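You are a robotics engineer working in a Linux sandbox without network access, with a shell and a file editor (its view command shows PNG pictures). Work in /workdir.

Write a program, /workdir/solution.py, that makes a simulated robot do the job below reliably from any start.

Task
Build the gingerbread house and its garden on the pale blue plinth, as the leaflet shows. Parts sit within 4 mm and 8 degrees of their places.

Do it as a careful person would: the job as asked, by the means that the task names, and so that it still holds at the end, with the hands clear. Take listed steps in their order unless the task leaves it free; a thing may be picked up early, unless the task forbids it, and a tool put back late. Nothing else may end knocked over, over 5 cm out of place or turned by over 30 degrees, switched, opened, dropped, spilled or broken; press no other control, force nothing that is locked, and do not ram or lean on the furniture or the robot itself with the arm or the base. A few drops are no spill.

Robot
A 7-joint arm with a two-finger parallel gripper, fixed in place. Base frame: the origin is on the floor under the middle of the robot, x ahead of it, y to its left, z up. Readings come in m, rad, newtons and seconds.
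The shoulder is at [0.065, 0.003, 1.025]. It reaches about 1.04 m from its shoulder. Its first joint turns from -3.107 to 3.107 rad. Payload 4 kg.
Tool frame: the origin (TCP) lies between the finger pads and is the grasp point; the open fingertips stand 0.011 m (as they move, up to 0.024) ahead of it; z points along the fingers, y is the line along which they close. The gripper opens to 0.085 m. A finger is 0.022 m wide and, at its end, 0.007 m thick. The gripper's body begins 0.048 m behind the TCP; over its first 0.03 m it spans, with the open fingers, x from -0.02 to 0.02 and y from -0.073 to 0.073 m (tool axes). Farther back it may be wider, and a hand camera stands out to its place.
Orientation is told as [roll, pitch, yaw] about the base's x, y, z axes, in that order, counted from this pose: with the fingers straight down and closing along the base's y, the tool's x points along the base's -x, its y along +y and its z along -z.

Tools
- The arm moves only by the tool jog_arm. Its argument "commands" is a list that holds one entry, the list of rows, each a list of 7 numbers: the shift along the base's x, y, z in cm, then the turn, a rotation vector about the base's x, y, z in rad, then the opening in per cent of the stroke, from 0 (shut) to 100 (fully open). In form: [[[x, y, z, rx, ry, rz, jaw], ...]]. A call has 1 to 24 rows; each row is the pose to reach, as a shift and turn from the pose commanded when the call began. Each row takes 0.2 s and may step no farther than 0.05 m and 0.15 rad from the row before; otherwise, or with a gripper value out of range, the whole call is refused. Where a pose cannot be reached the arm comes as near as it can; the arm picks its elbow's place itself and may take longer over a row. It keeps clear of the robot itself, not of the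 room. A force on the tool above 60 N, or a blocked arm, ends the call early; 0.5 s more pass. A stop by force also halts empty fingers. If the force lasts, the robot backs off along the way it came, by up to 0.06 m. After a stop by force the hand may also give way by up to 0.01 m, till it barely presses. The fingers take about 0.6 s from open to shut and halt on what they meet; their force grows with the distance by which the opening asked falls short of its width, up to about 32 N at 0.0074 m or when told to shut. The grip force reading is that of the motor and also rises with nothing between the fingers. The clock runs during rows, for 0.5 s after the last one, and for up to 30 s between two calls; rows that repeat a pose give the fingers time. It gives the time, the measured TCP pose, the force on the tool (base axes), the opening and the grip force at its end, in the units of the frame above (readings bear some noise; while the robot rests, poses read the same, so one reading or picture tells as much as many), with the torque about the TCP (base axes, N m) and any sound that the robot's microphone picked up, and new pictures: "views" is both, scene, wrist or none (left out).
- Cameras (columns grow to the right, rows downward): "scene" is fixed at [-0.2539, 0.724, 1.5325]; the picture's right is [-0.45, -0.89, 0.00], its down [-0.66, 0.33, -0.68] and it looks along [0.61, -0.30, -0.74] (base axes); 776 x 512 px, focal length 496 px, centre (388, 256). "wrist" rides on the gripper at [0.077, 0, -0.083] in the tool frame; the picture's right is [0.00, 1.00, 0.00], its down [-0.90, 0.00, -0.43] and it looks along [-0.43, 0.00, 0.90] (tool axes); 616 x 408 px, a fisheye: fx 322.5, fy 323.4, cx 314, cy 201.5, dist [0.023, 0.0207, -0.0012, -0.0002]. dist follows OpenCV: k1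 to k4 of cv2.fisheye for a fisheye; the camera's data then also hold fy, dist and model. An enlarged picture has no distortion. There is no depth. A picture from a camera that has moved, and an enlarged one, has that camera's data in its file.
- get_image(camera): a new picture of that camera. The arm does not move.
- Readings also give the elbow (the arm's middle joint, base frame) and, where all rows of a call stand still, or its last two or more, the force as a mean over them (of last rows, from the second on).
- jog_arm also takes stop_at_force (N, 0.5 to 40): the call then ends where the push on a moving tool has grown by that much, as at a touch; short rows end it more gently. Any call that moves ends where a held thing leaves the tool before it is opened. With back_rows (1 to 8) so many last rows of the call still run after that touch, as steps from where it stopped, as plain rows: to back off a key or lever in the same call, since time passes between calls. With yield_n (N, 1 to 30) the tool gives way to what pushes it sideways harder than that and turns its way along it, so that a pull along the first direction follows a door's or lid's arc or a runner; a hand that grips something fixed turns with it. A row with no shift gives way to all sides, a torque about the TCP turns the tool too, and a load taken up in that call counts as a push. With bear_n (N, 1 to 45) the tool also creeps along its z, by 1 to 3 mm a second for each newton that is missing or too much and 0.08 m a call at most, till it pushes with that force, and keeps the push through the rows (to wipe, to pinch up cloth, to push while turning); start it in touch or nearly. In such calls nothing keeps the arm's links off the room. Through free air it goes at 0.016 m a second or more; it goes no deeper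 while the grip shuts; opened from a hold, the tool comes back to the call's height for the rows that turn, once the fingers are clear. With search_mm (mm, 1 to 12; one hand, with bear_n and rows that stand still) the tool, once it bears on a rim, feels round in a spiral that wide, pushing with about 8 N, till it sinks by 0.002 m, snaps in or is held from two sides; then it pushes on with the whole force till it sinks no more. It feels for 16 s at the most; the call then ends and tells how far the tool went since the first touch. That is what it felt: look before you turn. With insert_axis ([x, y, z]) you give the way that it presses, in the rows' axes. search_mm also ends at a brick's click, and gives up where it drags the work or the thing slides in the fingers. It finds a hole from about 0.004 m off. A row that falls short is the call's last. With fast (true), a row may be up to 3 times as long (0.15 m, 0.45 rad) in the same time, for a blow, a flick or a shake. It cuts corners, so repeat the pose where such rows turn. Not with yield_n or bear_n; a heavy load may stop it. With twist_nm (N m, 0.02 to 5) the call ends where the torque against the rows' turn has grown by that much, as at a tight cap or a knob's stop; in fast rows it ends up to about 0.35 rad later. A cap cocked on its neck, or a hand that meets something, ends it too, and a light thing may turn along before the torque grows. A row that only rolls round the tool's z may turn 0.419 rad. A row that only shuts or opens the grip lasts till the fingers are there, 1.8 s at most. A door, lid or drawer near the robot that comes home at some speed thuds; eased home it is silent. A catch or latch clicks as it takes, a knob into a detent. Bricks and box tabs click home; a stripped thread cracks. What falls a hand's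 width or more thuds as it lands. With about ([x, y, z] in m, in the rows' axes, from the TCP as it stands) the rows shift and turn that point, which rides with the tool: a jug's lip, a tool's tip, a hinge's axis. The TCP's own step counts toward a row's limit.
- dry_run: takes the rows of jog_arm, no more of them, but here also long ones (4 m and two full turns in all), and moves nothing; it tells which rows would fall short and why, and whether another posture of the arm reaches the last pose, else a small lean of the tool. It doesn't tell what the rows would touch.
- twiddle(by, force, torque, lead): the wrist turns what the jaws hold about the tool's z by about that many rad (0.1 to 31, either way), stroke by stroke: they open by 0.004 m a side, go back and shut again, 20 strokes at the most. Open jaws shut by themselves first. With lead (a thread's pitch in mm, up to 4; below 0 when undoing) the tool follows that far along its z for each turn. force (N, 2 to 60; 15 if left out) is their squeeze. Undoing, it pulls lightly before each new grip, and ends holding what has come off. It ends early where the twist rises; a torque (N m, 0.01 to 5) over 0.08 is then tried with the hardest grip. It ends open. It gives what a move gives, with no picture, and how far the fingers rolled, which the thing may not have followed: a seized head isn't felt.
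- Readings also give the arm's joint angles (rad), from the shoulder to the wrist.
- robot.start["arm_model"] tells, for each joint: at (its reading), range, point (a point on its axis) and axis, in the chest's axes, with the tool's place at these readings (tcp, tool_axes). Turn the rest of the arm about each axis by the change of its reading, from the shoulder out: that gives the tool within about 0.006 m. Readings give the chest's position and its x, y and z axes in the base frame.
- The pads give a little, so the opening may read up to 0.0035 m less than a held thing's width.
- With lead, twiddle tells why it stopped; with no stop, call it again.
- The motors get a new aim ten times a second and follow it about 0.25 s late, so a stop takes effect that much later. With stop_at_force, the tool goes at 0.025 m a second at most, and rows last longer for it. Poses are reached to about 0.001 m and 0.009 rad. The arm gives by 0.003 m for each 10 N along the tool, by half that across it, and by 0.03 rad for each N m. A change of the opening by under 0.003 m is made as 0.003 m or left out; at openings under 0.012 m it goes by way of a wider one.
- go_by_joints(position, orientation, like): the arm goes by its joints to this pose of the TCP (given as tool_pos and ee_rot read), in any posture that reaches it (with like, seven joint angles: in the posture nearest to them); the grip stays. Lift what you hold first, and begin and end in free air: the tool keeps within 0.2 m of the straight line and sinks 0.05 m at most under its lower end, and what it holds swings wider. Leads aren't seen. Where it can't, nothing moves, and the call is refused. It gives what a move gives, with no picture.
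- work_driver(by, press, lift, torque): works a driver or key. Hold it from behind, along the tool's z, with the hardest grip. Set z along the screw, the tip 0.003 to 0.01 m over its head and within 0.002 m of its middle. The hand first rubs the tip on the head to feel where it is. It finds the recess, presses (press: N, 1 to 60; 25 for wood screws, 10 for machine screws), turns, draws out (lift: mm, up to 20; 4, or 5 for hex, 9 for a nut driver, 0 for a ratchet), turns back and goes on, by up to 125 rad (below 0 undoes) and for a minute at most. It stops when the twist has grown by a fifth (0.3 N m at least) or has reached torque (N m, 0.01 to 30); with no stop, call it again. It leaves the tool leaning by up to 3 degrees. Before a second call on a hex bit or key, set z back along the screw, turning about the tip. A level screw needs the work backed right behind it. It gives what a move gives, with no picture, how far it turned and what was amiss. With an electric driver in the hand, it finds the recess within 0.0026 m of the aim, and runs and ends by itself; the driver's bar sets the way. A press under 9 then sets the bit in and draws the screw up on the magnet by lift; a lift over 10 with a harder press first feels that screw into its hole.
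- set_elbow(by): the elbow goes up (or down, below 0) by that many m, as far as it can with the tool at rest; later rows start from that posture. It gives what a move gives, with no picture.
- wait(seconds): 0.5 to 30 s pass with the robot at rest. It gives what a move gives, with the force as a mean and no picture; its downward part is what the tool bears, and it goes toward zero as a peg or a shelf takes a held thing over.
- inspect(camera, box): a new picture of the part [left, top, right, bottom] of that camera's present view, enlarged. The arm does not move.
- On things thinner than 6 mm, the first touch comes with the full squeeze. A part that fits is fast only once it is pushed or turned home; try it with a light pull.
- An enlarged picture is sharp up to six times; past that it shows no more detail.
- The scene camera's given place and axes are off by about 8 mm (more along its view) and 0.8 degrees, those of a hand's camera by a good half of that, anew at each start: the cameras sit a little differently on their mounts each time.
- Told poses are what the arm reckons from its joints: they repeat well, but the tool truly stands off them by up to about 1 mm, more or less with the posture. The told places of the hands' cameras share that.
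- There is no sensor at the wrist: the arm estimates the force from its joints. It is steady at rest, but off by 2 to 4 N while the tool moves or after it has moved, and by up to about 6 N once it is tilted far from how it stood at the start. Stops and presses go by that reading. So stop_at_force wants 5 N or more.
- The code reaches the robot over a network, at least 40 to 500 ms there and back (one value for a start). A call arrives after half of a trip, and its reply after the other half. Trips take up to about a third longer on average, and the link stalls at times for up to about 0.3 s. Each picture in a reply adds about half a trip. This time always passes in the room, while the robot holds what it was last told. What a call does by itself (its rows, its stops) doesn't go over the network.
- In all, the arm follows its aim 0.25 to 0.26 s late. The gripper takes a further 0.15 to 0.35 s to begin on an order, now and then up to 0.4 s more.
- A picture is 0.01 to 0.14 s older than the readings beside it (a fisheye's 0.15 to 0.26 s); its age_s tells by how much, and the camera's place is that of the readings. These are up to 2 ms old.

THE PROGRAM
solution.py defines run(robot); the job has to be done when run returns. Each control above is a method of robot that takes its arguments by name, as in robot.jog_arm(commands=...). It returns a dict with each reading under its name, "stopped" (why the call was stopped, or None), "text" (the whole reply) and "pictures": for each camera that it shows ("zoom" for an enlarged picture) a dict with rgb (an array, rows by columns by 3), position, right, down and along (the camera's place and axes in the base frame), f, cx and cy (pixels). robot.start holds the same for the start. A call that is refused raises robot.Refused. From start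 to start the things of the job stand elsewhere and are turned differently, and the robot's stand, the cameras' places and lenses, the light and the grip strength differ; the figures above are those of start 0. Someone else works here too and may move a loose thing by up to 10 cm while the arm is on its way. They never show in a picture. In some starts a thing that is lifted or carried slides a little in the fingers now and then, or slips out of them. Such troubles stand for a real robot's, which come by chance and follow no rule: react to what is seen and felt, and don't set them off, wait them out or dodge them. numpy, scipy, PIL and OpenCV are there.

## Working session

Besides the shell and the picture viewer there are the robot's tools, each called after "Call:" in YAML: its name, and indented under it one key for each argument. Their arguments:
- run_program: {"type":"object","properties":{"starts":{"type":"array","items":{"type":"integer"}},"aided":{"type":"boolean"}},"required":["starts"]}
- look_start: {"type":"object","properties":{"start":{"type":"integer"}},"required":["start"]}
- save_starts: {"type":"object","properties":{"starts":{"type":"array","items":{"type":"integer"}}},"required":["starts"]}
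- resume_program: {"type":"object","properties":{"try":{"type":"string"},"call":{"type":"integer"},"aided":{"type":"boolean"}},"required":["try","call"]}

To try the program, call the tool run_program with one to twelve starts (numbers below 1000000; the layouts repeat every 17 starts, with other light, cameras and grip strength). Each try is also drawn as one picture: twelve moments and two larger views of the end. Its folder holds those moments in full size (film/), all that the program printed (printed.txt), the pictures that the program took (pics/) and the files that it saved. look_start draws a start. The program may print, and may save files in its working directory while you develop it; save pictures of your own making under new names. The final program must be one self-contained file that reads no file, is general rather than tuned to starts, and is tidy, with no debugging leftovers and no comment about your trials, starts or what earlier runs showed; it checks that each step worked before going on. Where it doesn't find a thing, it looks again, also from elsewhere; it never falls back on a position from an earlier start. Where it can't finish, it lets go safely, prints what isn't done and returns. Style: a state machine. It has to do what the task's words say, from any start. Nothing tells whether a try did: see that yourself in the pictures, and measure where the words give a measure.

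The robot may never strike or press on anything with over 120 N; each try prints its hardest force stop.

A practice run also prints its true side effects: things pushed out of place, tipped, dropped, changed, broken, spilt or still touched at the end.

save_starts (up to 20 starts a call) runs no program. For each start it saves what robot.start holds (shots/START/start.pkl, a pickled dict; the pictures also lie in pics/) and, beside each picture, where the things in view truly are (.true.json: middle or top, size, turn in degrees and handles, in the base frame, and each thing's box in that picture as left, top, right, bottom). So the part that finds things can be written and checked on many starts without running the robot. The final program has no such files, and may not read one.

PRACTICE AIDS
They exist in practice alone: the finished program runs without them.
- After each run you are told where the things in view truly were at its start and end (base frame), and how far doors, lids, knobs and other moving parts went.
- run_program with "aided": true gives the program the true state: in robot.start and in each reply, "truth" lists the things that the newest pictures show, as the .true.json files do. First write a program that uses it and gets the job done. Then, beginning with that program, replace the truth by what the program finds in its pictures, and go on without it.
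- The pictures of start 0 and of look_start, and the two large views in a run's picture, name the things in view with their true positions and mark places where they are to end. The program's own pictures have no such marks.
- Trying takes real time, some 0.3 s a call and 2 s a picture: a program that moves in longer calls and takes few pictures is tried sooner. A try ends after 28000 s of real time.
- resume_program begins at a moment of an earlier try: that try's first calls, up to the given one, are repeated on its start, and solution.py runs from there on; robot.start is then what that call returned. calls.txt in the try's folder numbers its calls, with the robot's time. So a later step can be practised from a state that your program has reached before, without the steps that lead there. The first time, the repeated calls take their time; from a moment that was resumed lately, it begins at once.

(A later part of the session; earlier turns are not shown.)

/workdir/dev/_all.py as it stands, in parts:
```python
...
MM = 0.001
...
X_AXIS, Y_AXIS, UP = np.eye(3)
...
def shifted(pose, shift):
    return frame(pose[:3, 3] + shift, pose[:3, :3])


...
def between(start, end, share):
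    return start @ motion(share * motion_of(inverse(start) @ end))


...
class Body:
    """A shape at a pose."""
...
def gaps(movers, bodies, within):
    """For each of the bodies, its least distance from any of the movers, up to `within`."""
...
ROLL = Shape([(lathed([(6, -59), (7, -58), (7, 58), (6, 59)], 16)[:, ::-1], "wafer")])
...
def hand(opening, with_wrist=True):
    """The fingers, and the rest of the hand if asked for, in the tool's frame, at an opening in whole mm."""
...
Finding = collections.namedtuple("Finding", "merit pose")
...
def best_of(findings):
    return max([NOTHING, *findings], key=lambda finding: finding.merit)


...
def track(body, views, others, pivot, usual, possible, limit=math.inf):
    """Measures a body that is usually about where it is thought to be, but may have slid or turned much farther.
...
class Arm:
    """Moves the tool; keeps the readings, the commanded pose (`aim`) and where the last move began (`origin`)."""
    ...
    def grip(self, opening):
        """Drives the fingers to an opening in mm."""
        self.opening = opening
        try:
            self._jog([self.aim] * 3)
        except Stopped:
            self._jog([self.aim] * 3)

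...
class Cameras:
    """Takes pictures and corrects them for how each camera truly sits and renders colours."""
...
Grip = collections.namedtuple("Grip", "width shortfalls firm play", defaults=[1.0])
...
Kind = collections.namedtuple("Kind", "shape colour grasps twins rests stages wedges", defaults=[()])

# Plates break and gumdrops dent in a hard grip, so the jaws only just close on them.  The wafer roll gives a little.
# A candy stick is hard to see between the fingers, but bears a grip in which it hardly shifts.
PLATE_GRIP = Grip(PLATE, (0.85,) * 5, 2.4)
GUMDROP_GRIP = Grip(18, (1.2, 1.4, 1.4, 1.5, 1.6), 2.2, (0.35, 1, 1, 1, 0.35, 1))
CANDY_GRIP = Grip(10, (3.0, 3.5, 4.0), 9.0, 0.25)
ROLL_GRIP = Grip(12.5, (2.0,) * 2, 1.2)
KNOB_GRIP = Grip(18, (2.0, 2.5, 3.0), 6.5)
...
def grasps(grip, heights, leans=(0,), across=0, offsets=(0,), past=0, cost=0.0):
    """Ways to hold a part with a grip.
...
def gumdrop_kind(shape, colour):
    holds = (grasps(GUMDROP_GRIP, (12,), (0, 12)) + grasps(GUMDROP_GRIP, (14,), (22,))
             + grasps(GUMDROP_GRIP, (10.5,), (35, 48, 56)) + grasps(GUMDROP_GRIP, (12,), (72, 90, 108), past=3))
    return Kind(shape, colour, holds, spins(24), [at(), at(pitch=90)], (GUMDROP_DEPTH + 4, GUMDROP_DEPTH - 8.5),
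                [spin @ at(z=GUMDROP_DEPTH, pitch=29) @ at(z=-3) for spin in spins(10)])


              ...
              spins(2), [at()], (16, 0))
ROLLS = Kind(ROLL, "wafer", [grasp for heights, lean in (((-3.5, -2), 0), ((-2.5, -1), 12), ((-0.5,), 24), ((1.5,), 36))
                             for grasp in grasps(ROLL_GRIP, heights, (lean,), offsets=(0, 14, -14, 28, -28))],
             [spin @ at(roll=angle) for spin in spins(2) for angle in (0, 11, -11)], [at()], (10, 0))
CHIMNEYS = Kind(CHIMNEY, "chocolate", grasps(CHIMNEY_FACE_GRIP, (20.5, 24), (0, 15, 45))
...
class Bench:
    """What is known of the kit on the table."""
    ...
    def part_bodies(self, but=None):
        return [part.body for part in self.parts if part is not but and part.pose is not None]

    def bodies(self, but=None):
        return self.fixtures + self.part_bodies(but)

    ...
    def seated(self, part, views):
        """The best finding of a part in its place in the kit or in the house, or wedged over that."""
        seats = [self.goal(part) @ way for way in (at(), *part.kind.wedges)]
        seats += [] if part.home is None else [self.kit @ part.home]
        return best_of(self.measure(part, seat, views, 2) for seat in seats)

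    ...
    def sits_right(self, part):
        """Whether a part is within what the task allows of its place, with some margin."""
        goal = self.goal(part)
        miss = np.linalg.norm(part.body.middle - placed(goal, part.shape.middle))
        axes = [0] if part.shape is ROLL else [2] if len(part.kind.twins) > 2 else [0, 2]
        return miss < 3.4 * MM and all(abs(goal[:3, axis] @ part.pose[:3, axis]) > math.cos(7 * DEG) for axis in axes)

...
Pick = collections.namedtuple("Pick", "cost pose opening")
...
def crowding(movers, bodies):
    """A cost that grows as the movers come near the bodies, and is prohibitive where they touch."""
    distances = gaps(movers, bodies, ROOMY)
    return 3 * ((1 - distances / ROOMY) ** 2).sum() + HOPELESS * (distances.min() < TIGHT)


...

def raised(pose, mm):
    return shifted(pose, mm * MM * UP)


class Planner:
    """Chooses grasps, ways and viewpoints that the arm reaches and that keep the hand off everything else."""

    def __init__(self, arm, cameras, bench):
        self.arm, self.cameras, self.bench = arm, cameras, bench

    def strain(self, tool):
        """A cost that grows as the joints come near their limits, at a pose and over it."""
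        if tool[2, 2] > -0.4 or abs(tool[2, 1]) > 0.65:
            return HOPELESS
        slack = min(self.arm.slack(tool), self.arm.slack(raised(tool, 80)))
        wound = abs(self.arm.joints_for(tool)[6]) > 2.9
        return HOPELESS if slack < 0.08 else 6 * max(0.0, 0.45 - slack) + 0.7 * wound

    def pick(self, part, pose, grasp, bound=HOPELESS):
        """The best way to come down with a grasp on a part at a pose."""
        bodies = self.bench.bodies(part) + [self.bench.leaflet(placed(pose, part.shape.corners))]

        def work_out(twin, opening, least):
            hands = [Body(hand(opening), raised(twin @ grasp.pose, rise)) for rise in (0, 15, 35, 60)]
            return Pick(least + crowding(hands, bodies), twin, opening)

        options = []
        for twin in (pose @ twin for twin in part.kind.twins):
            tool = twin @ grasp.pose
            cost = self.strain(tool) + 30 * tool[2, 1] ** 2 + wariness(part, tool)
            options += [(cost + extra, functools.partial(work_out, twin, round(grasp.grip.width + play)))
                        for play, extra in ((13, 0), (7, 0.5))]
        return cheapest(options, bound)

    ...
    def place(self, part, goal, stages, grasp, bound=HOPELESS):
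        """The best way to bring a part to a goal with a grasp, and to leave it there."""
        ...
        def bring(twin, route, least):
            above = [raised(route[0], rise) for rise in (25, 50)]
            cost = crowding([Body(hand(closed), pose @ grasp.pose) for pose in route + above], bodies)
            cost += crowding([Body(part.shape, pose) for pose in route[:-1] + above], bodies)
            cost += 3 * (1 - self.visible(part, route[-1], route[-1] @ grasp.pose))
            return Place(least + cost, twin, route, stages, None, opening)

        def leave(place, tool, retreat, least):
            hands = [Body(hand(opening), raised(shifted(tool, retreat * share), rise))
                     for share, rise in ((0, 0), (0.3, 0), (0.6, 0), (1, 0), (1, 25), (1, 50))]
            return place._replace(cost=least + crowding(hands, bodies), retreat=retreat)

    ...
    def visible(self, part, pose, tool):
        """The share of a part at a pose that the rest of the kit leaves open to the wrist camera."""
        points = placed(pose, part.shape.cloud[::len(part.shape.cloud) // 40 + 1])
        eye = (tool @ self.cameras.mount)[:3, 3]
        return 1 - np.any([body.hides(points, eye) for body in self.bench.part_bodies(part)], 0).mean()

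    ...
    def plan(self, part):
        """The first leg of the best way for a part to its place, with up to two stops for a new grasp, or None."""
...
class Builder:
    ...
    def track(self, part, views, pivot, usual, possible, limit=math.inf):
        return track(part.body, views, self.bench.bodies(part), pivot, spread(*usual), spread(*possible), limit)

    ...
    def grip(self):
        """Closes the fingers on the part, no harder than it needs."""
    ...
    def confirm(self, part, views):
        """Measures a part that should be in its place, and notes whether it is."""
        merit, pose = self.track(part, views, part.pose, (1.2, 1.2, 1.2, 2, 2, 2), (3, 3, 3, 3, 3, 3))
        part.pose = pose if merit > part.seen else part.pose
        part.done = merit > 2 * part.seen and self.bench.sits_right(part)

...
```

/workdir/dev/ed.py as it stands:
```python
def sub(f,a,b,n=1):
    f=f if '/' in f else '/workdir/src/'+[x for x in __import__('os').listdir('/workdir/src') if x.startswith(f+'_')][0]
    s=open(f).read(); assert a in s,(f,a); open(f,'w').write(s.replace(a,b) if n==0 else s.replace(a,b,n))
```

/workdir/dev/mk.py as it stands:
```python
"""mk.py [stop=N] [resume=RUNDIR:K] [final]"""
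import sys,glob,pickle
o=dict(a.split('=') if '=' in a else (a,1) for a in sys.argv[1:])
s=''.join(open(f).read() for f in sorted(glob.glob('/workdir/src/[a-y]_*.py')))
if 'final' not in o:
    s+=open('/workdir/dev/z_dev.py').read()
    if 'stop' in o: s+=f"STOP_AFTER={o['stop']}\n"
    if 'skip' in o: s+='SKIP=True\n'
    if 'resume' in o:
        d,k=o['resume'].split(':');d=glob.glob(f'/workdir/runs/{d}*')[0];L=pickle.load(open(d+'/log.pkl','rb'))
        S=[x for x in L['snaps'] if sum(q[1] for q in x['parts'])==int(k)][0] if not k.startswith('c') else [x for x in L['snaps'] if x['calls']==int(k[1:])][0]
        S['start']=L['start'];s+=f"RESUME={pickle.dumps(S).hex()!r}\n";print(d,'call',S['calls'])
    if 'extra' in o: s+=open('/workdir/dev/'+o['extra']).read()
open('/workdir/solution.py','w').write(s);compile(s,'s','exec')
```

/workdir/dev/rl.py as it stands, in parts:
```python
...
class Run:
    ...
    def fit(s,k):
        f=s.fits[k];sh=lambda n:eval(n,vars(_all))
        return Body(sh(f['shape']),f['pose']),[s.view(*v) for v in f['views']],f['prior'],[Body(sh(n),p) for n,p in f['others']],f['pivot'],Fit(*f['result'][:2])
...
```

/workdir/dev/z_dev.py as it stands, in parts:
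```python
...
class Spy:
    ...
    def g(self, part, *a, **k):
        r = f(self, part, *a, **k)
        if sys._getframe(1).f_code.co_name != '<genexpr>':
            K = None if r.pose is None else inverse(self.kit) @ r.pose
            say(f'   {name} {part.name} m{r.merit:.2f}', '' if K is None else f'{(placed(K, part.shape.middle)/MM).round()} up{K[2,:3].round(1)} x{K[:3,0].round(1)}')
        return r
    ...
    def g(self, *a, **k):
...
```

```bash
cd /workdir && grep -h SWEEP runs/035*/log.txt | cut -c1-300
```

```text
SWEEP at [ -55.2 -234.4   -9.5]
SWEEP 13.3: 13.6/1.3,13.6/0.5 14.0/0.2,13.6/0.4 13.2/0.6,13.2/0.2 13.6/0.8,13.6/0.6 
SWEEP 13.1: 13.2/1.2,13.2/1.0 13.6/1.3,13.6/0.2 13.2/0.9,13.2/0.8 13.6/1.0,13.6/0.0 13.2/1.5,13.2/1.3 13.6/0.7,13.6/0.6 13.6/0.3,13.6/0.6 13.6/1.2,13.6/1.2 
SWEEP 12.9: 13.6/0.8,14.0/0.8 13.6/1.0,13.6/1.1 13.6/0.6,13.6/0.5 13.2/1.5,13.6/1.3 13.6/1.4,14.0/1.1 13.2/0.8,13.6/1.1 13.6/1.0,13.6/0.6 13.2/1.5,13.2/1.2 
SWEEP at [-135.3 -385.    -9.6]
SWEEP 13.3: 13.7/0.5,13.7/0.6 13.7/0.1,13.7/0.5 13.7/0.4,14.1/0.3 13.3/0.8,13.3/1.2 
SWEEP 13.1: 13.3/0.7,13.3/1.0 13.7/0.8,13.7/0.1 13.7/0.3,13.7/0.7 13.3/0.9,13.3/0.8 13.3/1.5,13.3/0.9 13.7/1.0,13.7/0.5 13.7/0.6,13.7/1.0 12.9/1.0,12.9/1.3 
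SWEEP 12.9: 13.3/0.6,13.3/0.8 13.7/0.9,13.7/1.2 13.7/1.0,13.7/0.9 12.9/1.1,12.9/1.2 13.3/1.3,13.3/0.4 13.7/0.7,13.7/0.6 13.7/0.9,13.7/1.2 13.3/1.1,13.3/0.6 
SWEEP at [-122.8 -401.3   -9.5]
SWEEP 13.3: 13.9/1.0,13.9/1.3 13.6/0.3,13.9/0.1 12.7/0.6,13.3/0.3 12.7/0.0,13.3/0.9 
SWEEP 13.1: 13.3/0.2,13.3/0.5 13.6/1.2,13.6/0.6 13.6/0.1,13.6/0.4 13.3/1.3,12.7/1.4 13.3/1.1,13.3/1.4 13.6/0.9,13.6/1.0 13.6/0.1,13.6/0.1 12.7/0.9,12.7/0.8 
SWEEP 12.9: 13.6/1.1,13.3/1.5 13.6/1.1,13.6/0.9 12.7/1.3,12.7/1.2 13.3/1.2,13.3/1.2 13.6/0.7,13.6/0.6 13.6/0.2,13.6/0.1 12.7/1.3,12.7/0.8 13.3/1.1,13.3/1.0 
SWEEP at [ -20.9 -229.2   -9.4]
SWEEP 13.3: 13.7/0.4,13.7/1.0 13.7/0.3,14.0/1.0 14.0/0.3,14.0/0.6 13.3/1.3,13.3/1.0 
SWEEP 13.1: 13.7/1.3,13.7/0.8 13.7/1.0,13.7/0.9 12.9/1.0,12.9/0.6 13.3/1.6,13.3/1.5 13.7/1.2,13.7/1.6 13.7/1.7,13.7/1.1 12.9/1.3,13.3/0.8 13.3/1.5,13.3/1.2 
SWEEP 12.9: 13.7/1.1,13.7/1.0 13.7/1.2,13.7/0.8 12.9/1.7,12.9/1.7 13.3/1.1,13.3/1.7 13.7/1.2,13.7/0.4 12.9/1.8,12.9/1.2 13.3/1.2,13.3/1.2 13.3/1.3,13.3/1.3 
```

```bash
cd /workdir && rm -rf src_bak5 && cp -r src src_bak5 && cat dev/ed.py && sed -n 1,110p src/a_geometry.py
```

```text
def sub(f,a,b,n=1):
    f=f if '/' in f else '/workdir/src/'+[x for x in __import__('os').listdir('/workdir/src') if x.startswith(f+'_')][0]
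    s=open(f).read(); assert a in s,(f,a); open(f,'w').write(s.replace(a,b) if n==0 else s.replace(a,b,n))
"""Builds the gingerbread house and its garden on the plinth, step by step as the leaflet shows.

The kit's parts are described by their shapes.  Each is found by fitting its shape to the pictures, gripped just
hard enough to carry it, measured again in the hand above its place, let down, and checked.  `Builder` is the state
machine that does this; everything before it is geometry, vision and arm handling.

Poses are 4 x 4 matrices in the base frame, in metres.  Shapes are written down in millimetres.
"""
import collections
import contextlib
import copy
import functools
import itertools
import math

import cv2
import numpy as np
from scipy.interpolate import interp1d
from scipy.ndimage import gaussian_filter1d
from scipy.optimize import least_squares
from scipy.spatial import ConvexHull
from scipy.spatial.transform import Rotation, Slerp

MM = 0.001
DEG = math.pi / 180
X_AXIS, Y_AXIS, UP = np.eye(3)


# ---------------------------------------------------------------------------------------------------- geometry

def turn(vector):
    """Rotation matrix of a rotation vector."""
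    return cv2.Rodrigues(np.asarray(vector, float))[0]


def turn_of(matrix):
    """Rotation vector of a rotation matrix."""
    return Rotation.from_matrix(matrix).as_rotvec()


def frame(position=(0, 0, 0), rotation=None):
    pose = np.eye(4)
    pose[:3, 3] = position
    if rotation is not None:
        pose[:3, :3] = rotation
    return pose


def at(x=0, y=0, z=0, yaw=0, pitch=0, roll=0):
    """Pose from millimetres and degrees."""
    rotation = turn(UP * yaw * DEG) @ turn(Y_AXIS * pitch * DEG) @ turn(X_AXIS * roll * DEG)
    return frame(np.array([x, y, z]) * MM, rotation)


def inverse(pose):
    return frame(-pose[:3, :3].T @ pose[:3, 3], pose[:3, :3].T)


def placed(pose, points):
    return np.asarray(points) @ pose[:3, :3].T + pose[:3, 3]


def shifted(pose, shift):
    return frame(pose[:3, 3] + shift, pose[:3, :3])


def motion(six):
    """Pose of a small motion: three shifts, then a rotation vector."""
    return frame(six[:3], turn(six[3:]))


def motion_of(pose):
    return np.r_[pose[:3, 3], turn_of(pose[:3, :3])]


def between(start, end, share):
    return start @ motion(share * motion_of(inverse(start) @ end))


def unit(vectors):
    return vectors / (np.linalg.norm(vectors, axis=-1, keepdims=True) + 1e-12)


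def wrapped(angle):
    return (angle + math.pi) % (2 * math.pi) - math.pi


def turn_between(a, b):
    """Rotation vector that takes the direction a to the direction b by the shortest way."""
    axis = np.cross(a, b)
    return unit(axis) * math.atan2(np.linalg.norm(axis), np.dot(a, b))


def box(x, y, z):
    """Corners of a box; a single number stands for the range from minus to plus that number."""
    return np.array(list(itertools.product(*[(-r, r) if np.isscalar(r) else r for r in (x, y, z)])), float)


def circle(x, y, radius, sides=24):
    angles = np.arange(sides) * 2 * math.pi / sides
    return np.c_[x + radius * np.cos(angles), y + radius * np.sin(angles)]


def rectangle(x, y, length, width):
    return np.array([[-1, -1], [1, -1], [1, 1], [-1, 1]]) * [length / 2, width / 2] + [x, y]


def stroke(start, end, width):
    start, end = np.array(start, float), np.array(end, float)
    side = unit(end - start)[::-1] * [-width / 2, width / 2]
```

```bash
cd /workdir/dev && python - <<'E'
from ed import sub
sub('h','''def raised(pose, mm):
    return shifted(pose, mm * MM * UP)
''','''def raised(pose, mm):
    return shifted(pose, mm * MM * UP)


def swept(shape, *poses):
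    """A shape at short steps along the straight lines between some poses."""
    counts = [math.ceil(np.linalg.norm((end - start)[:3, 3]) / (11 * MM)) for start, end in zip(poses, poses[1:])]
    return [Body(shape, between(start, end, step / count)) for start, end, count in zip(poses, poses[1:], counts)
            for step in range(count)] + [Body(shape, poses[-1])]
''')
sub('h','''            hands = [Body(hand(opening), raised(twin @ grasp.pose, rise)) for rise in (0, 15, 35, 60)]
            return Pick(least + crowding(hands, bodies), twin, opening)
''','''            tool = twin @ grasp.pose
            cost = crowding(swept(hand(opening), raised(tool, 60), tool), bodies)
            return Pick(least + cost + 3 * (1 - self.visible(part, twin, tool)) ** 2, twin, opening)
''')
sub('h','''            above = [raised(route[0], rise) for rise in (25, 50)]
            cost = crowding([Body(hand(closed), pose @ grasp.pose) for pose in route + above], bodies)
            cost += crowding([Body(part.shape, pose) for pose in route[:-1] + above], bodies)
''','''            way = [raised(route[0], 50), *route]
            cost = crowding(swept(hand(closed), *(pose @ grasp.pose for pose in way)), bodies)
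            cost += crowding(swept(part.shape, *way[:-1]), bodies)
''')
sub('h','''            hands = [Body(hand(opening), raised(shifted(tool, retreat * share), rise))
                     for share, rise in ((0, 0), (0.3, 0), (0.6, 0), (1, 0), (1, 25), (1, 50))]
''','''            hands = swept(hand(opening), tool, shifted(tool, retreat), raised(shifted(tool, retreat), 50))
''')
sub('f','''# Plates break and gumdrops dent in a hard grip, so the jaws only just close on them.  The wafer roll gives a little.
''','''# Plates break, and gumdrops and the wafer roll dent in a hard grip, so the jaws only just close on them.
''')
sub('f','ROLL_GRIP = Grip(12.5, (2.0,) * 2, 1.2)','ROLL_GRIP = Grip(14, (0.95, 1.05, 1.1, 1.1, 3.4), 0.8)')
sub('f','''    holds = (grasps(GUMDROP_GRIP, (12,), (0, 12)) + grasps(GUMDROP_GRIP, (14,), (22,))
             + grasps(GUMDROP_GRIP, (10.5,), (35, 48, 56)) + grasps(GUMDROP_GRIP, (12,), (72, 90, 108), past=3))
''','''    holds = (grasps(GUMDROP_GRIP, (12,), (0, 12)) + grasps(GUMDROP_GRIP, (10.5,), (24, 35, 48, 56))
             + grasps(GUMDROP_GRIP, (12,), (72, 90, 108), past=3))
''')
sub('f','''ROLLS = Kind(ROLL, "wafer", [grasp for heights, lean in (((-3.5, -2), 0), ((-2.5, -1), 12), ((-0.5,), 24), ((1.5,), 36))
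                             for grasp in grasps(ROLL_GRIP, heights, (lean,), offsets=(0, 14, -14, 28, -28))],
''','''ROLLS = Kind(ROLL, "wafer", [grasp for height, lean in ((-3, 0), (-2, 12), (-0.5, 24), (1.5, 36))
                             for grasp in grasps(ROLL_GRIP, (height,), (lean,), offsets=(0, 14, -14, 28, -28))],
''')
sub('i','''        merit, pose = self.track(part, views, part.pose, (1.2, 1.2, 1.2, 2, 2, 2), (3, 3, 3, 3, 3, 3))
''','''        finding = self.track(part, views, part.pose, (1.2, 1.2, 1.2, 2, 2, 2), (3, 3, 3, 3, 3, 3))
        merit, pose = best_of([finding, self.bench.seated(part, views)]) if part.kind.wedges else finding
''')
E
cat t46.py | head -40; cat t47.py | head -30; cat t49.py | head -30
```

```text
from rl import *
from multiprocessing import Pool
def job(d):
    R=Run(os.path.basename(d));out=[];anchor=None;prev=None;n=0
    for k,f in enumerate(R.fits):
        if f['shape']=='PLINTH': continue
        if f['who']!='sight_held': prev=f['state'];continue
        tool=f['views'][0][3]
        if prev=='grip': anchor=a0=inverse(tool)@f['pose'];n=0
        prev=f['state']
        b,V,prior,O,pv,r=R.fit(k)
        for v in V: v.shade=f['shade']
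        play=.25 if f['shape']=='CANDY' else 1
        u,p=play*np.array([(UX,.4,1.5,.7,UP_,1.2),(2.2,.5,4,.7,6,1.5)])
        pads=pv@at(pitch=math.atan2(-tool[2,0],-tool[2,2])/DEG)
        b.pose=tool@anchor;m,pose=track(b,V,O,pads,spread(*u),spread(*p),3.5)
        c=motion_of(inverse(b.pose)@pose)
        if m>.1 and (np.linalg.norm(c[:3])>2.5*MM or np.linalg.norm(c[3:])>3*DEG): anchor=inverse(tool)@pose
        tip=np.array([0,0,b.shape.low[2]]);g=lambda q:((placed(q,tip)-placed(tool@a0,tip))@pads[:3,:3]/MM)*[1,1,-1]
        n+=f['state']=='insert'
        pit=lambda q:turn_of(q[:3,:3]@(tool@a0)[:3,:3].T)@pads[:3,1]/DEG
        out.append(dict(run=os.path.basename(d),k=k,state=f['state'],n=n,shape=f['shape'],old=np.r_[g(r.pose),pit(r.pose)],new=np.r_[g(pose),pit(pose)],mo=r.quality,mn=m,zz=pads[2,2]))
    return out
UX,UP_=float(sys.argv[1]),float(sys.argv[2])
if __name__=='__main__':
    D=sorted(sum([glob.glob(f'/workdir/runs/{a}*') for a in sys.argv[3:]],[]))
    rows=sum(Pool(2).map(job,D,1),[]);pickle.dump(rows,open('t46.pkl','wb'))
    for s in sorted({r['shape'] for r in rows}):
        a=[r for r in rows if r['shape']==s and r['state']=='align' and r['n']==0]
        o,n=(np.array([r[w] for r in a]) for w in ('old','new'))
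        print(f'{s:14}',len(a),'old',o.mean(0).round(1),o.std(0).round(1),np.abs(o[:,0]).max().round(1),'new',n.mean(0).round(1),n.std(0).round(1),np.abs(n[:,0]).max().round(1))
    print(min(abs(r['zz']) for r in rows))
from rl import *
from multiprocessing import Pool
VAR={'now':((.5,.4,1.5,.7,2,1.2),(2.2,.5,4,.7,6,1.5)),
     'half':((.25,.2,.75,.35,1,.6),(1.1,.25,2,.35,3,.75)),
     'p.4':((.2,.16,.6,.28,.8,.48),(.88,.2,1.6,.28,2.4,.6)),
     'xz':((.2,.4,1.5,.7,.7,1.2),(.7,.5,4,.7,2,1.5))}
def job(d):
    R=Run(os.path.basename(d));out=[];prev=None;n=0
    for k,f in enumerate(R.fits):
        if f['shape']=='PLINTH': continue
        if f['who']!='sight_held': prev=f['state'];continue
        tool=f['views'][0][3]
        if prev=='grip': a0=inverse(tool)@f['pose'];n=0
        prev=f['state']
        if 'GUM' not in f['shape']: continue
        n+=f['state']=='insert'
        if n>1: continue
        b,V,prior,O,pv,r=R.fit(k)
        for v in V: v.shade=f['shade']
        pads=pv@at(pitch=math.atan2(-tool[2,0],-tool[2,2])/DEG) if d.split('/')[-1]<'029' else pv
        b.pose=tool@a0;row=dict(run=os.path.basename(d),k=k,state=f['state'],n=n,shape=f['shape'],up=b.pose[2,2])
        for name,(u,p) in VAR.items():
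            m,pose=track(b,V,O,pads,spread(*u),spread(*p),3.5)
            g=((pose[:3,3]-b.pose[:3,3])@pads[:3,:3]/MM)*[1,1,-1]
            row[name]=np.r_[g,turn_of(pose[:3,:3]@b.pose[:3,:3].T)@pads[:3,1]/DEG,m]
        out.append(row)
    return out
if __name__=='__main__':
    D=sorted(sum([glob.glob(f'/workdir/runs/{a}*') for a in sys.argv[1:]],[]))
    rows=sum(Pool(2).map(job,D,1),[]);pickle.dump(rows,open('t47.pkl','wb'))
from rl import *
np.set_printoptions(precision=1,suppress=True,linewidth=200)
for d in sorted(glob.glob('/workdir/runs/028*')+glob.glob('/workdir/runs/029*')):
    R=Run(os.path.basename(d));s=''
    for k,f in enumerate(R.fits):
        if f['shape'] in('CHIMNEY',) and f['who'] in ('confirm','examine') or f['shape']=='CANDY' and (f['state'] in ('review','reach')):
            b,V,prior,O,pv,r=R.fit(k)
            for v in V: v.shade=f['shade']
            m,p=track(b,V,O,pv,prior,f['possible'])
            s+=f" {f['shape'][:2]}{f['state'][:3]} {r.quality:.2f}>{m:.2f}"+(f"({farthest_shift(b.shape,p,r.pose)/MM:.1f})" if farthest_shift(b.shape,p,r.pose)>.3*MM else '')
    print(os.path.basename(d)[-2:],s.replace(' 0.',' .').replace('>0.','>.'))
```

```bash
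cd /workdir/dev && cat > t54.py <<'E'
from rl import *
from multiprocessing import Pool
import time,types
def setup(R,S):
    rb=types.SimpleNamespace(start=R.L['start']);arm=Arm(rb);cam=Cameras(rb,arm);B=Bench(S['kit'])
    for p,(pose,done) in zip(B.parts,S['parts']): p.pose,p.done=pose,done
    return B,Planner(arm,cam,B)
def job(d):
    R=Run(os.path.basename(d));s=os.path.basename(d)[-2:]+' ';t=time.process_time()
    for k in range(20):
        S=[x for x in R.L['snaps'] if sum(q[1] for q in x['parts'])==k][0];B,P=setup(R,S);part=B.parts[k]
        if part.pose is None: s+='  ?   ';continue
        p=P.plan(part);s+=' None ' if p is None else f'{p.cost:4.1f}{" " if p.final else "*"} '
    return s+f'{time.process_time()-t:.0f}s'
if __name__=='__main__':
    D=sorted(sum([glob.glob(f'/workdir/runs/{a}*') for a in sys.argv[1:]],[]))
    for s in Pool(2).imap(job,D): print(s,flush=True)
E
cat > t55.py <<'E'
from t54 import *
def job(d):
    R=Run(os.path.basename(d));s=os.path.basename(d)[-2:]+' '
    for k,f in enumerate(R.fits):
        if 'GUM' in f['shape'] and f['who']=='confirm':
            b,V,prior,O,pv,r=R.fit(k);call=R.L['views'][f['views'][0][0]]['call']
            for v in V: v.shade=f['shade']
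            S=[x for x in R.L['snaps'] if x['calls']<call][-1];B,P=setup(R,S);part=B.parts[14+('PUR' in f['shape'])]
            part.pose=r.pose;a=B.sits_right(part) and r.quality>.3
            m,part.pose=best_of([Finding(r.quality,r.pose),B.seated(part,V)]);c=B.sits_right(part) and m>.3
            s+=f' {f["shape"][0]}{f["state"][0]}{r.quality:.2f}>{m:.2f}'+('' if a and c else f'({k}:{int(a)}{int(c)})')
    return s
if __name__=='__main__':
    D=sorted(sum([glob.glob(f'/workdir/runs/{a}*') for a in sys.argv[1:]],[]))
    for s in Pool(2).imap(job,D): print(s,flush=True)
E
python t55.py 029 030
```

```text
63  Oc0.73>0.73 Pc0.76>0.77 Or0.70>0.70 Pr0.74>0.75
66  Oc0.38>0.47(178:00) Oc0.39>0.60(192:00) Oc0.26>0.32(205:00) Oc0.58>0.60 Pc0.73>0.75 Or0.59>0.60 Pr0.78>0.78 Or0.51>0.51 Pr0.75>0.76
67  Oc0.81>0.81 Pc0.73>0.75 Or0.65>0.65 Pr0.79>0.79
68  Oc0.68>0.69 Pc0.60>0.60 Or0.63>0.63 Pr0.74>0.75
69  Oc0.66>0.66 Pc0.67>0.68 Or0.70>0.70 Pr0.73>0.73
70  Oc0.66>0.66 Pc0.78>0.78 Or0.72>0.72 Pr0.80>0.80
71  Oc0.66>0.66 Pc0.77>0.78 Or0.63>0.63 Pr0.78>0.78
72  Oc0.68>0.71 Pc0.76>0.78 Or0.62>0.65 Pr0.80>0.80 Or0.59>0.59 Pr0.81>0.81
73  Oc0.74>0.74 Pc0.76>0.76 Or0.76>0.76 Pr0.78>0.78
74  Oc0.79>0.79 Pc0.78>0.78 Or0.66>0.66 Pr0.79>0.80
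66  Oc0.42>0.68(219:00) Oc0.61>0.61 Pc0.47>0.48 Or0.71>0.71 Pr0.78>0.79
75  Oc0.71>0.71 Pc0.73>0.75 Or0.64>0.64 Pr0.77>0.78
76  Oc0.59>0.59 Pc0.79>0.79 Or0.69>0.69 Pr0.76>0.77
77  Oc0.64>0.64 Pc0.79>0.79 Or0.68>0.69 Pr0.75>0.75
78  Oc0.60>0.60 Pc0.76>0.76 Or0.68>0.68 Pr0.79>0.79 Or0.68>0.68 Pr0.78>0.78
79  Oc0.71>0.71 Pc0.80>0.81 Or0.65>0.65 Pr0.75>0.75
80  Oc0.69>0.70 Pc0.65>0.65 Or0.75>0.75 Pr0.72>0.74
81  Oc0.60>0.64 Pc0.72>0.72 Or0.69>0.70 Pr0.74>0.75 Or0.66>0.67 Pr0.76>0.76
82  Oc0.54>0.54 Pc0.53>0.53 Or0.63>0.63 Pr0.77>0.77 Or0.61>0.61 Pr0.80>0.80
83  Oc0.71>0.71(179:00) Oc0.30>0.41(207:10) Pc0.69>0.69 Or0.52>0.58(274:00) Pr0.70>0.70 Oc0.39>0.59(289:00) Oc0.72>0.72 Or0.59>0.59 Pr0.72>0.72
84  Oc0.65>0.65 Pc0.72>0.77 Or0.65>0.65 Pr0.75>0.76
85  Oc0.74>0.74 Pc0.73>0.75 Or0.74>0.74 Pr0.77>0.77
```

```bash
cd /workdir/dev && (timeout 3000 python t54.py 029_start6[789] 029_start7 030_start7 030_start8[0-4] > t54.out 2>&1; cat t54.out)
```

```text
67  0.0   0.2   4.6   5.9   0.4   0.1   7.8   1.5   0.0   0.2   1.1   1.4   2.7   0.7   2.2   0.8   0.0   0.0   0.2   2.0  46s
68  0.2   0.7   4.1   6.8   0.4   0.1   3.3   0.8   0.0   0.2   1.1   1.4   2.5   0.7   3.2*  2.1   0.0   0.0   0.2   2.1  56s
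69  0.2   0.7   3.9   6.8   0.4   1.6   2.7   0.3   0.0   0.2   1.6   1.4   2.5   1.1   2.3   2.4   0.0   0.0   0.2   2.1  38s
70  0.2   1.1   5.8   2.5*  1.5   0.1   3.4   0.3   0.2   1.2   1.2   0.8   2.3   0.9   3.7   0.8   0.0   0.0   0.2   1.7  50s
71  0.0   0.0   3.7   3.6   0.1   0.1   3.0   0.3   0.0   0.0   0.8   1.5   5.1   0.7   5.1   0.9   0.1   0.0   0.2   1.8  60s
72  0.0   0.2   5.0   6.0   0.4   0.2   2.5   1.3   0.0   0.2   1.7   1.6   2.8   0.6   3.4   0.8   0.0   0.0   0.2   1.9  48s
73  0.0   0.0   3.8   3.7   0.2   0.7   5.9   0.3   0.0   0.0   2.2   1.6   4.3   0.9   3.9   2.4   0.2   0.0   0.8   1.8  63s
74  0.0   0.0   4.2   4.2   0.1   0.1   8.1   3.0*  0.0   0.0   1.3   1.3   3.0   0.7   2.2   0.8   0.0   0.0   0.2   1.6  58s
75  0.2   1.1   6.0   2.5*  1.4   1.6   2.6   0.3   0.2   1.2   1.1   1.1   2.3   0.9   3.9   0.8   0.0   0.0   0.2   1.6  52s
76  0.2   1.1   6.4  12.2   1.4   0.1   4.1   0.4   0.2   1.1   1.1   1.4   2.3   0.7   3.8   0.8   0.0   0.0   0.2   1.6  34s
77  0.0   0.0   4.0   4.0   0.1   0.1   2.9   1.3   0.0   0.0   1.0   1.3   3.8   0.7   2.1   0.8   0.0   0.1   0.2   1.7  60s
78  0.0   0.0   3.8   3.8   2.8   0.1   4.7   0.3   0.0   0.0   1.3   1.3   4.4   0.9   2.5   0.8   0.0   0.0   0.2   1.9  59s
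79  0.0   0.0   3.8   3.8   0.1   1.4   2.9   0.3   0.0   0.0   1.0   1.4   3.6   0.6   2.4   0.8   0.0   0.0   0.2   1.3  53s
80  0.0   0.0   3.9   3.8   0.1   0.1   3.4   0.3   0.0   0.0   1.8   1.6   4.3   0.7   3.2   1.0   0.2   0.0   0.8   2.0  54s
81  0.2   0.7   4.1   6.6   0.4   0.2   3.1   0.3   0.0   0.2   1.3   1.5   2.5   0.6   2.3   0.8   0.0   0.0   0.2   1.6  38s
82  0.0   0.0   3.8   3.8   0.1   0.1   3.0   0.4   0.0   0.0   2.0   1.5   4.1   0.6   0.8*  0.8   0.2   0.0   0.8   1.9  74s
83  0.0   0.0   3.8   3.7   0.1   0.1   2.9   1.2   0.0   0.0   0.7   2.1   5.4   0.7   4.6   0.8   0.1   0.1   0.3   1.1  56s
84  0.0   0.2   4.3   5.7   0.4   0.2   7.6   1.5   0.0   0.2   1.5   1.4   2.7   0.9   2.1   0.8   0.0   0.0   0.2   1.9  41s
```

```bash
cd /workdir && for r in 029_start67 029_start70 029_start74 030_start75 030_start76 030_start84 029_start68; do echo -n "$r: "; grep -o "grip .*plan [0-9.]* .*" runs/$r/log.txt | sed -e 's/.*plan \([0-9.]*\) .* r\([0-9]\) \(.\).*/\1\3/' -e 's/T//; s/F/*/' | tr '\n' ' '; echo; done; grep -A3 "reach left wall" runs/030_start7[56]/log.txt | grep "grip " | cut -c1-220
```

```text
029_start67: 0.0 0.2 4.6 5.9 0.4 0.1 6.6 1.5 0.0 0.2 1.1 1.4 2.7 0.6 0.9 0.1 0.0 0.0 0.2 2.0 
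029_start70: 0.2 1.1 5.8 2.5* 4.0 1.5 0.1 3.0 0.3 0.2 1.2 1.2 0.8 2.3 0.9 1.9 0.1 0.0 0.0 0.2 1.7 
029_start74: 0.0 0.0 4.2 4.2 0.1 0.1 7.6 3.0* 4.0 0.0 0.0 1.3 1.3 3.0 0.7 0.9 0.1 0.0 0.0 0.2 1.6 
030_start75: 0.2 1.1 6.0 2.5* 4.0 1.4 1.6 2.2 0.3 0.2 1.2 1.1 1.1 2.3 0.9 2.4 0.8 0.0 0.0 0.2 1.6 
030_start76: 0.2 1.1 6.4 12.2 1.4 0.1 3.5 0.5 0.2 1.1 1.1 1.4 2.3 0.6 2.4 0.8 0.0 0.0 0.2 1.6 
030_start84: 0.0 0.2 4.3 5.7 0.4 0.1 6.7 1.6 0.0 0.2 1.5 1.4 2.7 0.9 2.1 0.8 0.0 0.0 0.2 1.9 
029_start68: 0.2 0.7 4.1 6.8 0.4 0.1 2.7 0.8 0.0 0.2 1.1 1.4 2.5 0.7 4.2* 1.0 1.4 0.0 0.0 0.2 2.1 
runs/030_start75/log.txt-[166 t273 c85] grip  w19.6 g0.0 F[2. 0. 0.] plan 2.5 g2.0 pk0.5 z[ 0.   0.7 -0.7] x[0.  0.7 0.7] -> z[ 0.   0.7 -0.7] x[0.  0.7 0.7] r2 False
runs/030_start75/log.txt-[204 t337 c99] grip  w19.6 g0.0 F[2. 0. 1.] plan 4.0 g0.2 pk0.0 z[-0.   0.2 -1. ] x[0.  1.  0.2] -> z[ 0.2 -0.  -1. ] x[1.  0.  0.2] r3 True
runs/030_start76/log.txt-[156 t245 c70] grip  w19.6 g0.0 F[-0. -1. -0.] plan 12.2 g4.2 pk1.2 z[ 0.   0.7 -0.7] x[0.  0.7 0.7] -> z[ 0.7 -0.  -0.7] x[0.7 0.  0.7] r3 True
```

```bash
cd /workdir/dev && cat > t56.py <<'E'
from t54 import *
def job(d):
    R=Run(os.path.basename(d));s=os.path.basename(d)[-2:]+' '
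    for k in KS:
        S=[x for x in R.L['snaps'] if sum(q[1] for q in x['parts'])==k][0];B,P=setup(R,S);part=B.parts[k]
        p=P.plan(part);O=B.bodies(part)[5:];g=p.grasp;w=round(g.grip.width)
        t=p.pick.pose@g.pose;a=gaps(swept(hand(p.pick.opening),raised(t,60),t),O,.02).min()
        T=raised(p.place.goal,p.place.stages[-1])@g.pose;Q=B.part_bodies(part)
        b=gaps(swept(hand(w),*[q@g.pose for q in [raised(p.place.route[0],50),*p.place.route]],T),Q,.02).min()
        c=gaps(swept(hand(p.place.opening),T,shifted(T,p.place.retreat),raised(shifted(T,p.place.retreat),50)),Q,.02).min()
        s+=f'| {p.cost:4.1f}{" " if p.final else "*"} g{g.cost:.1f} pk{p.pick.cost:.1f} st{P.strain(T):.1f} gaps {a/MM:4.1f} {b/MM:4.1f} {c/MM:4.1f} '
    return s
KS=eval(sys.argv[1])
if __name__=='__main__':
    D=sorted(sum([glob.glob(f'/workdir/runs/{a}*') for a in sys.argv[2:]],[]))
    for s in Pool(2).imap(job,D): print(s,flush=True)
E
python t56.py "[6,12,14]" 029_start6[789] 029_start7 030_start7 030_start8[0-4]
```

```text
67 |  7.8  g1.3 pk2.8 st0.0 gaps 20.0 -1.3  1.6 |  2.7  g0.4 pk0.0 st0.0 gaps  7.6  5.1  5.8 |  2.2  g0.2 pk0.0 st0.0 gaps 20.0  6.2  7.5 
68 |  3.3  g0.0 pk0.5 st0.0 gaps 17.4 -0.4  2.1 |  2.5  g0.5 pk0.0 st0.0 gaps  7.7  7.2  7.2 |  3.2* g0.6 pk2.5 st0.0 gaps 20.0 20.0 20.0 
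69 |  2.7  g0.0 pk0.5 st0.0 gaps 17.4  0.4  3.2 |  2.5  g0.5 pk0.0 st0.0 gaps  7.7  7.6  7.5 |  2.3  g0.2 pk0.0 st0.0 gaps 20.0  6.2  7.7 
70 |  3.4  g0.0 pk0.9 st0.0 gaps 20.0 -0.2  2.6 |  2.3  g0.5 pk0.0 st0.0 gaps  7.7  7.6  7.6 |  3.7  g0.2 pk1.4 st0.0 gaps  4.7  6.1  7.5 
71 |  3.0  g0.0 pk0.5 st0.0 gaps 20.0 -0.1  2.7 |  5.1  g0.4 pk0.0 st1.4 gaps  7.6  5.1  5.7 |  5.1  g0.2 pk2.1 st0.0 gaps 20.0  6.8  6.6 
72 |  2.5  g0.0 pk0.5 st0.0 gaps 17.4  0.2  3.0 |  2.8  g0.4 pk0.0 st0.0 gaps  7.6  4.9  5.7 |  3.4  g0.2 pk1.1 st0.0 gaps 20.0  7.5  6.7 
73 |  5.9  g0.6 pk2.8 st0.0 gaps  5.2 -0.2  2.6 |  4.3  g0.4 pk0.0 st0.7 gaps  7.6  4.5  5.5 |  3.9  g0.2 pk0.7 st0.6 gaps  7.9  6.5  6.1 
74 |  8.1  g1.1 pk4.6 st0.0 gaps 20.0  0.0  2.9 |  3.0  g0.4 pk0.0 st0.0 gaps  7.6  5.1  5.2 |  2.2  g0.2 pk0.0 st0.0 gaps 20.0  7.1  7.3 
75 |  2.6  g0.0 pk0.6 st0.0 gaps 17.1  0.5  3.1 |  2.3  g0.5 pk0.0 st0.0 gaps  7.7  7.6  7.6 |  3.9  g0.2 pk1.7 st0.0 gaps 20.0  6.2  7.6 
76 |  4.1  g0.6 pk0.9 st0.0 gaps  5.6 -0.4  2.4 |  2.3  g0.5 pk0.0 st0.0 gaps  7.7  7.9  7.9 |  3.8  g0.2 pk1.7 st0.0 gaps 20.0  6.1  7.3 
77 |  2.9  g0.0 pk0.5 st0.0 gaps 20.0 -0.1  2.8 |  3.8  g0.4 pk0.0 st0.6 gaps  7.6  5.2  6.0 |  2.1  g0.2 pk0.0 st0.0 gaps 20.0  6.2  7.4 
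78 |  4.7  g0.0 pk1.5 st0.0 gaps  5.7 -0.7  1.6 |  4.4  g0.4 pk0.0 st0.7 gaps  7.6  4.2  5.1 |  2.5  g0.2 pk0.0 st0.0 gaps 16.0  6.4  8.0 
79 |  2.9  g0.0 pk0.5 st0.0 gaps 20.0 -0.2  2.7 |  3.6  g0.5 pk0.0 st0.7 gaps  8.1  7.1  7.1 |  2.4  g0.2 pk0.0 st0.0 gaps 20.0  6.6  6.7 
80 |  3.4  g0.0 pk0.5 st0.0 gaps 20.0 -0.8  1.9 |  4.3  g0.4 pk0.0 st0.7 gaps  7.6  4.6  5.4 |  3.2  g0.2 pk0.0 st0.6 gaps 20.0  6.8  6.7 
81 |  3.1  g0.0 pk0.4 st0.0 gaps 20.0 -0.4  2.5 |  2.5  g0.5 pk0.0 st0.0 gaps  7.7  7.5  7.5 |  2.3  g0.2 pk0.0 st0.0 gaps 20.0  5.9  7.6 
82 |  3.0  g0.0 pk0.6 st0.0 gaps 20.0  0.0  2.8 |  4.1  g0.4 pk0.0 st0.7 gaps  7.6  5.3  5.3 |  0.8* g0.6 pk0.1 st0.0 gaps 20.0 20.0 20.0 
83 |  2.9  g0.0 pk0.3 st0.0 gaps 20.0 -0.3  2.4 |  5.4  g0.4 pk0.0 st1.4 gaps  7.6  4.8  4.8 |  4.6  g0.2 pk2.3 st0.0 gaps  3.8  6.7  7.3 
84 |  7.6  g1.3 pk1.9 st0.0 gaps 20.0 -2.1  0.8 |  2.7  g0.4 pk0.0 st0.0 gaps  7.6  5.3  5.8 |  2.1  g0.2 pk0.0 st0.0 gaps 20.0  6.2  7.7 
```

```bash
cd /workdir && awk 'length>120' src/*.py; python dev/mk.py
```

```text
(no output)
```

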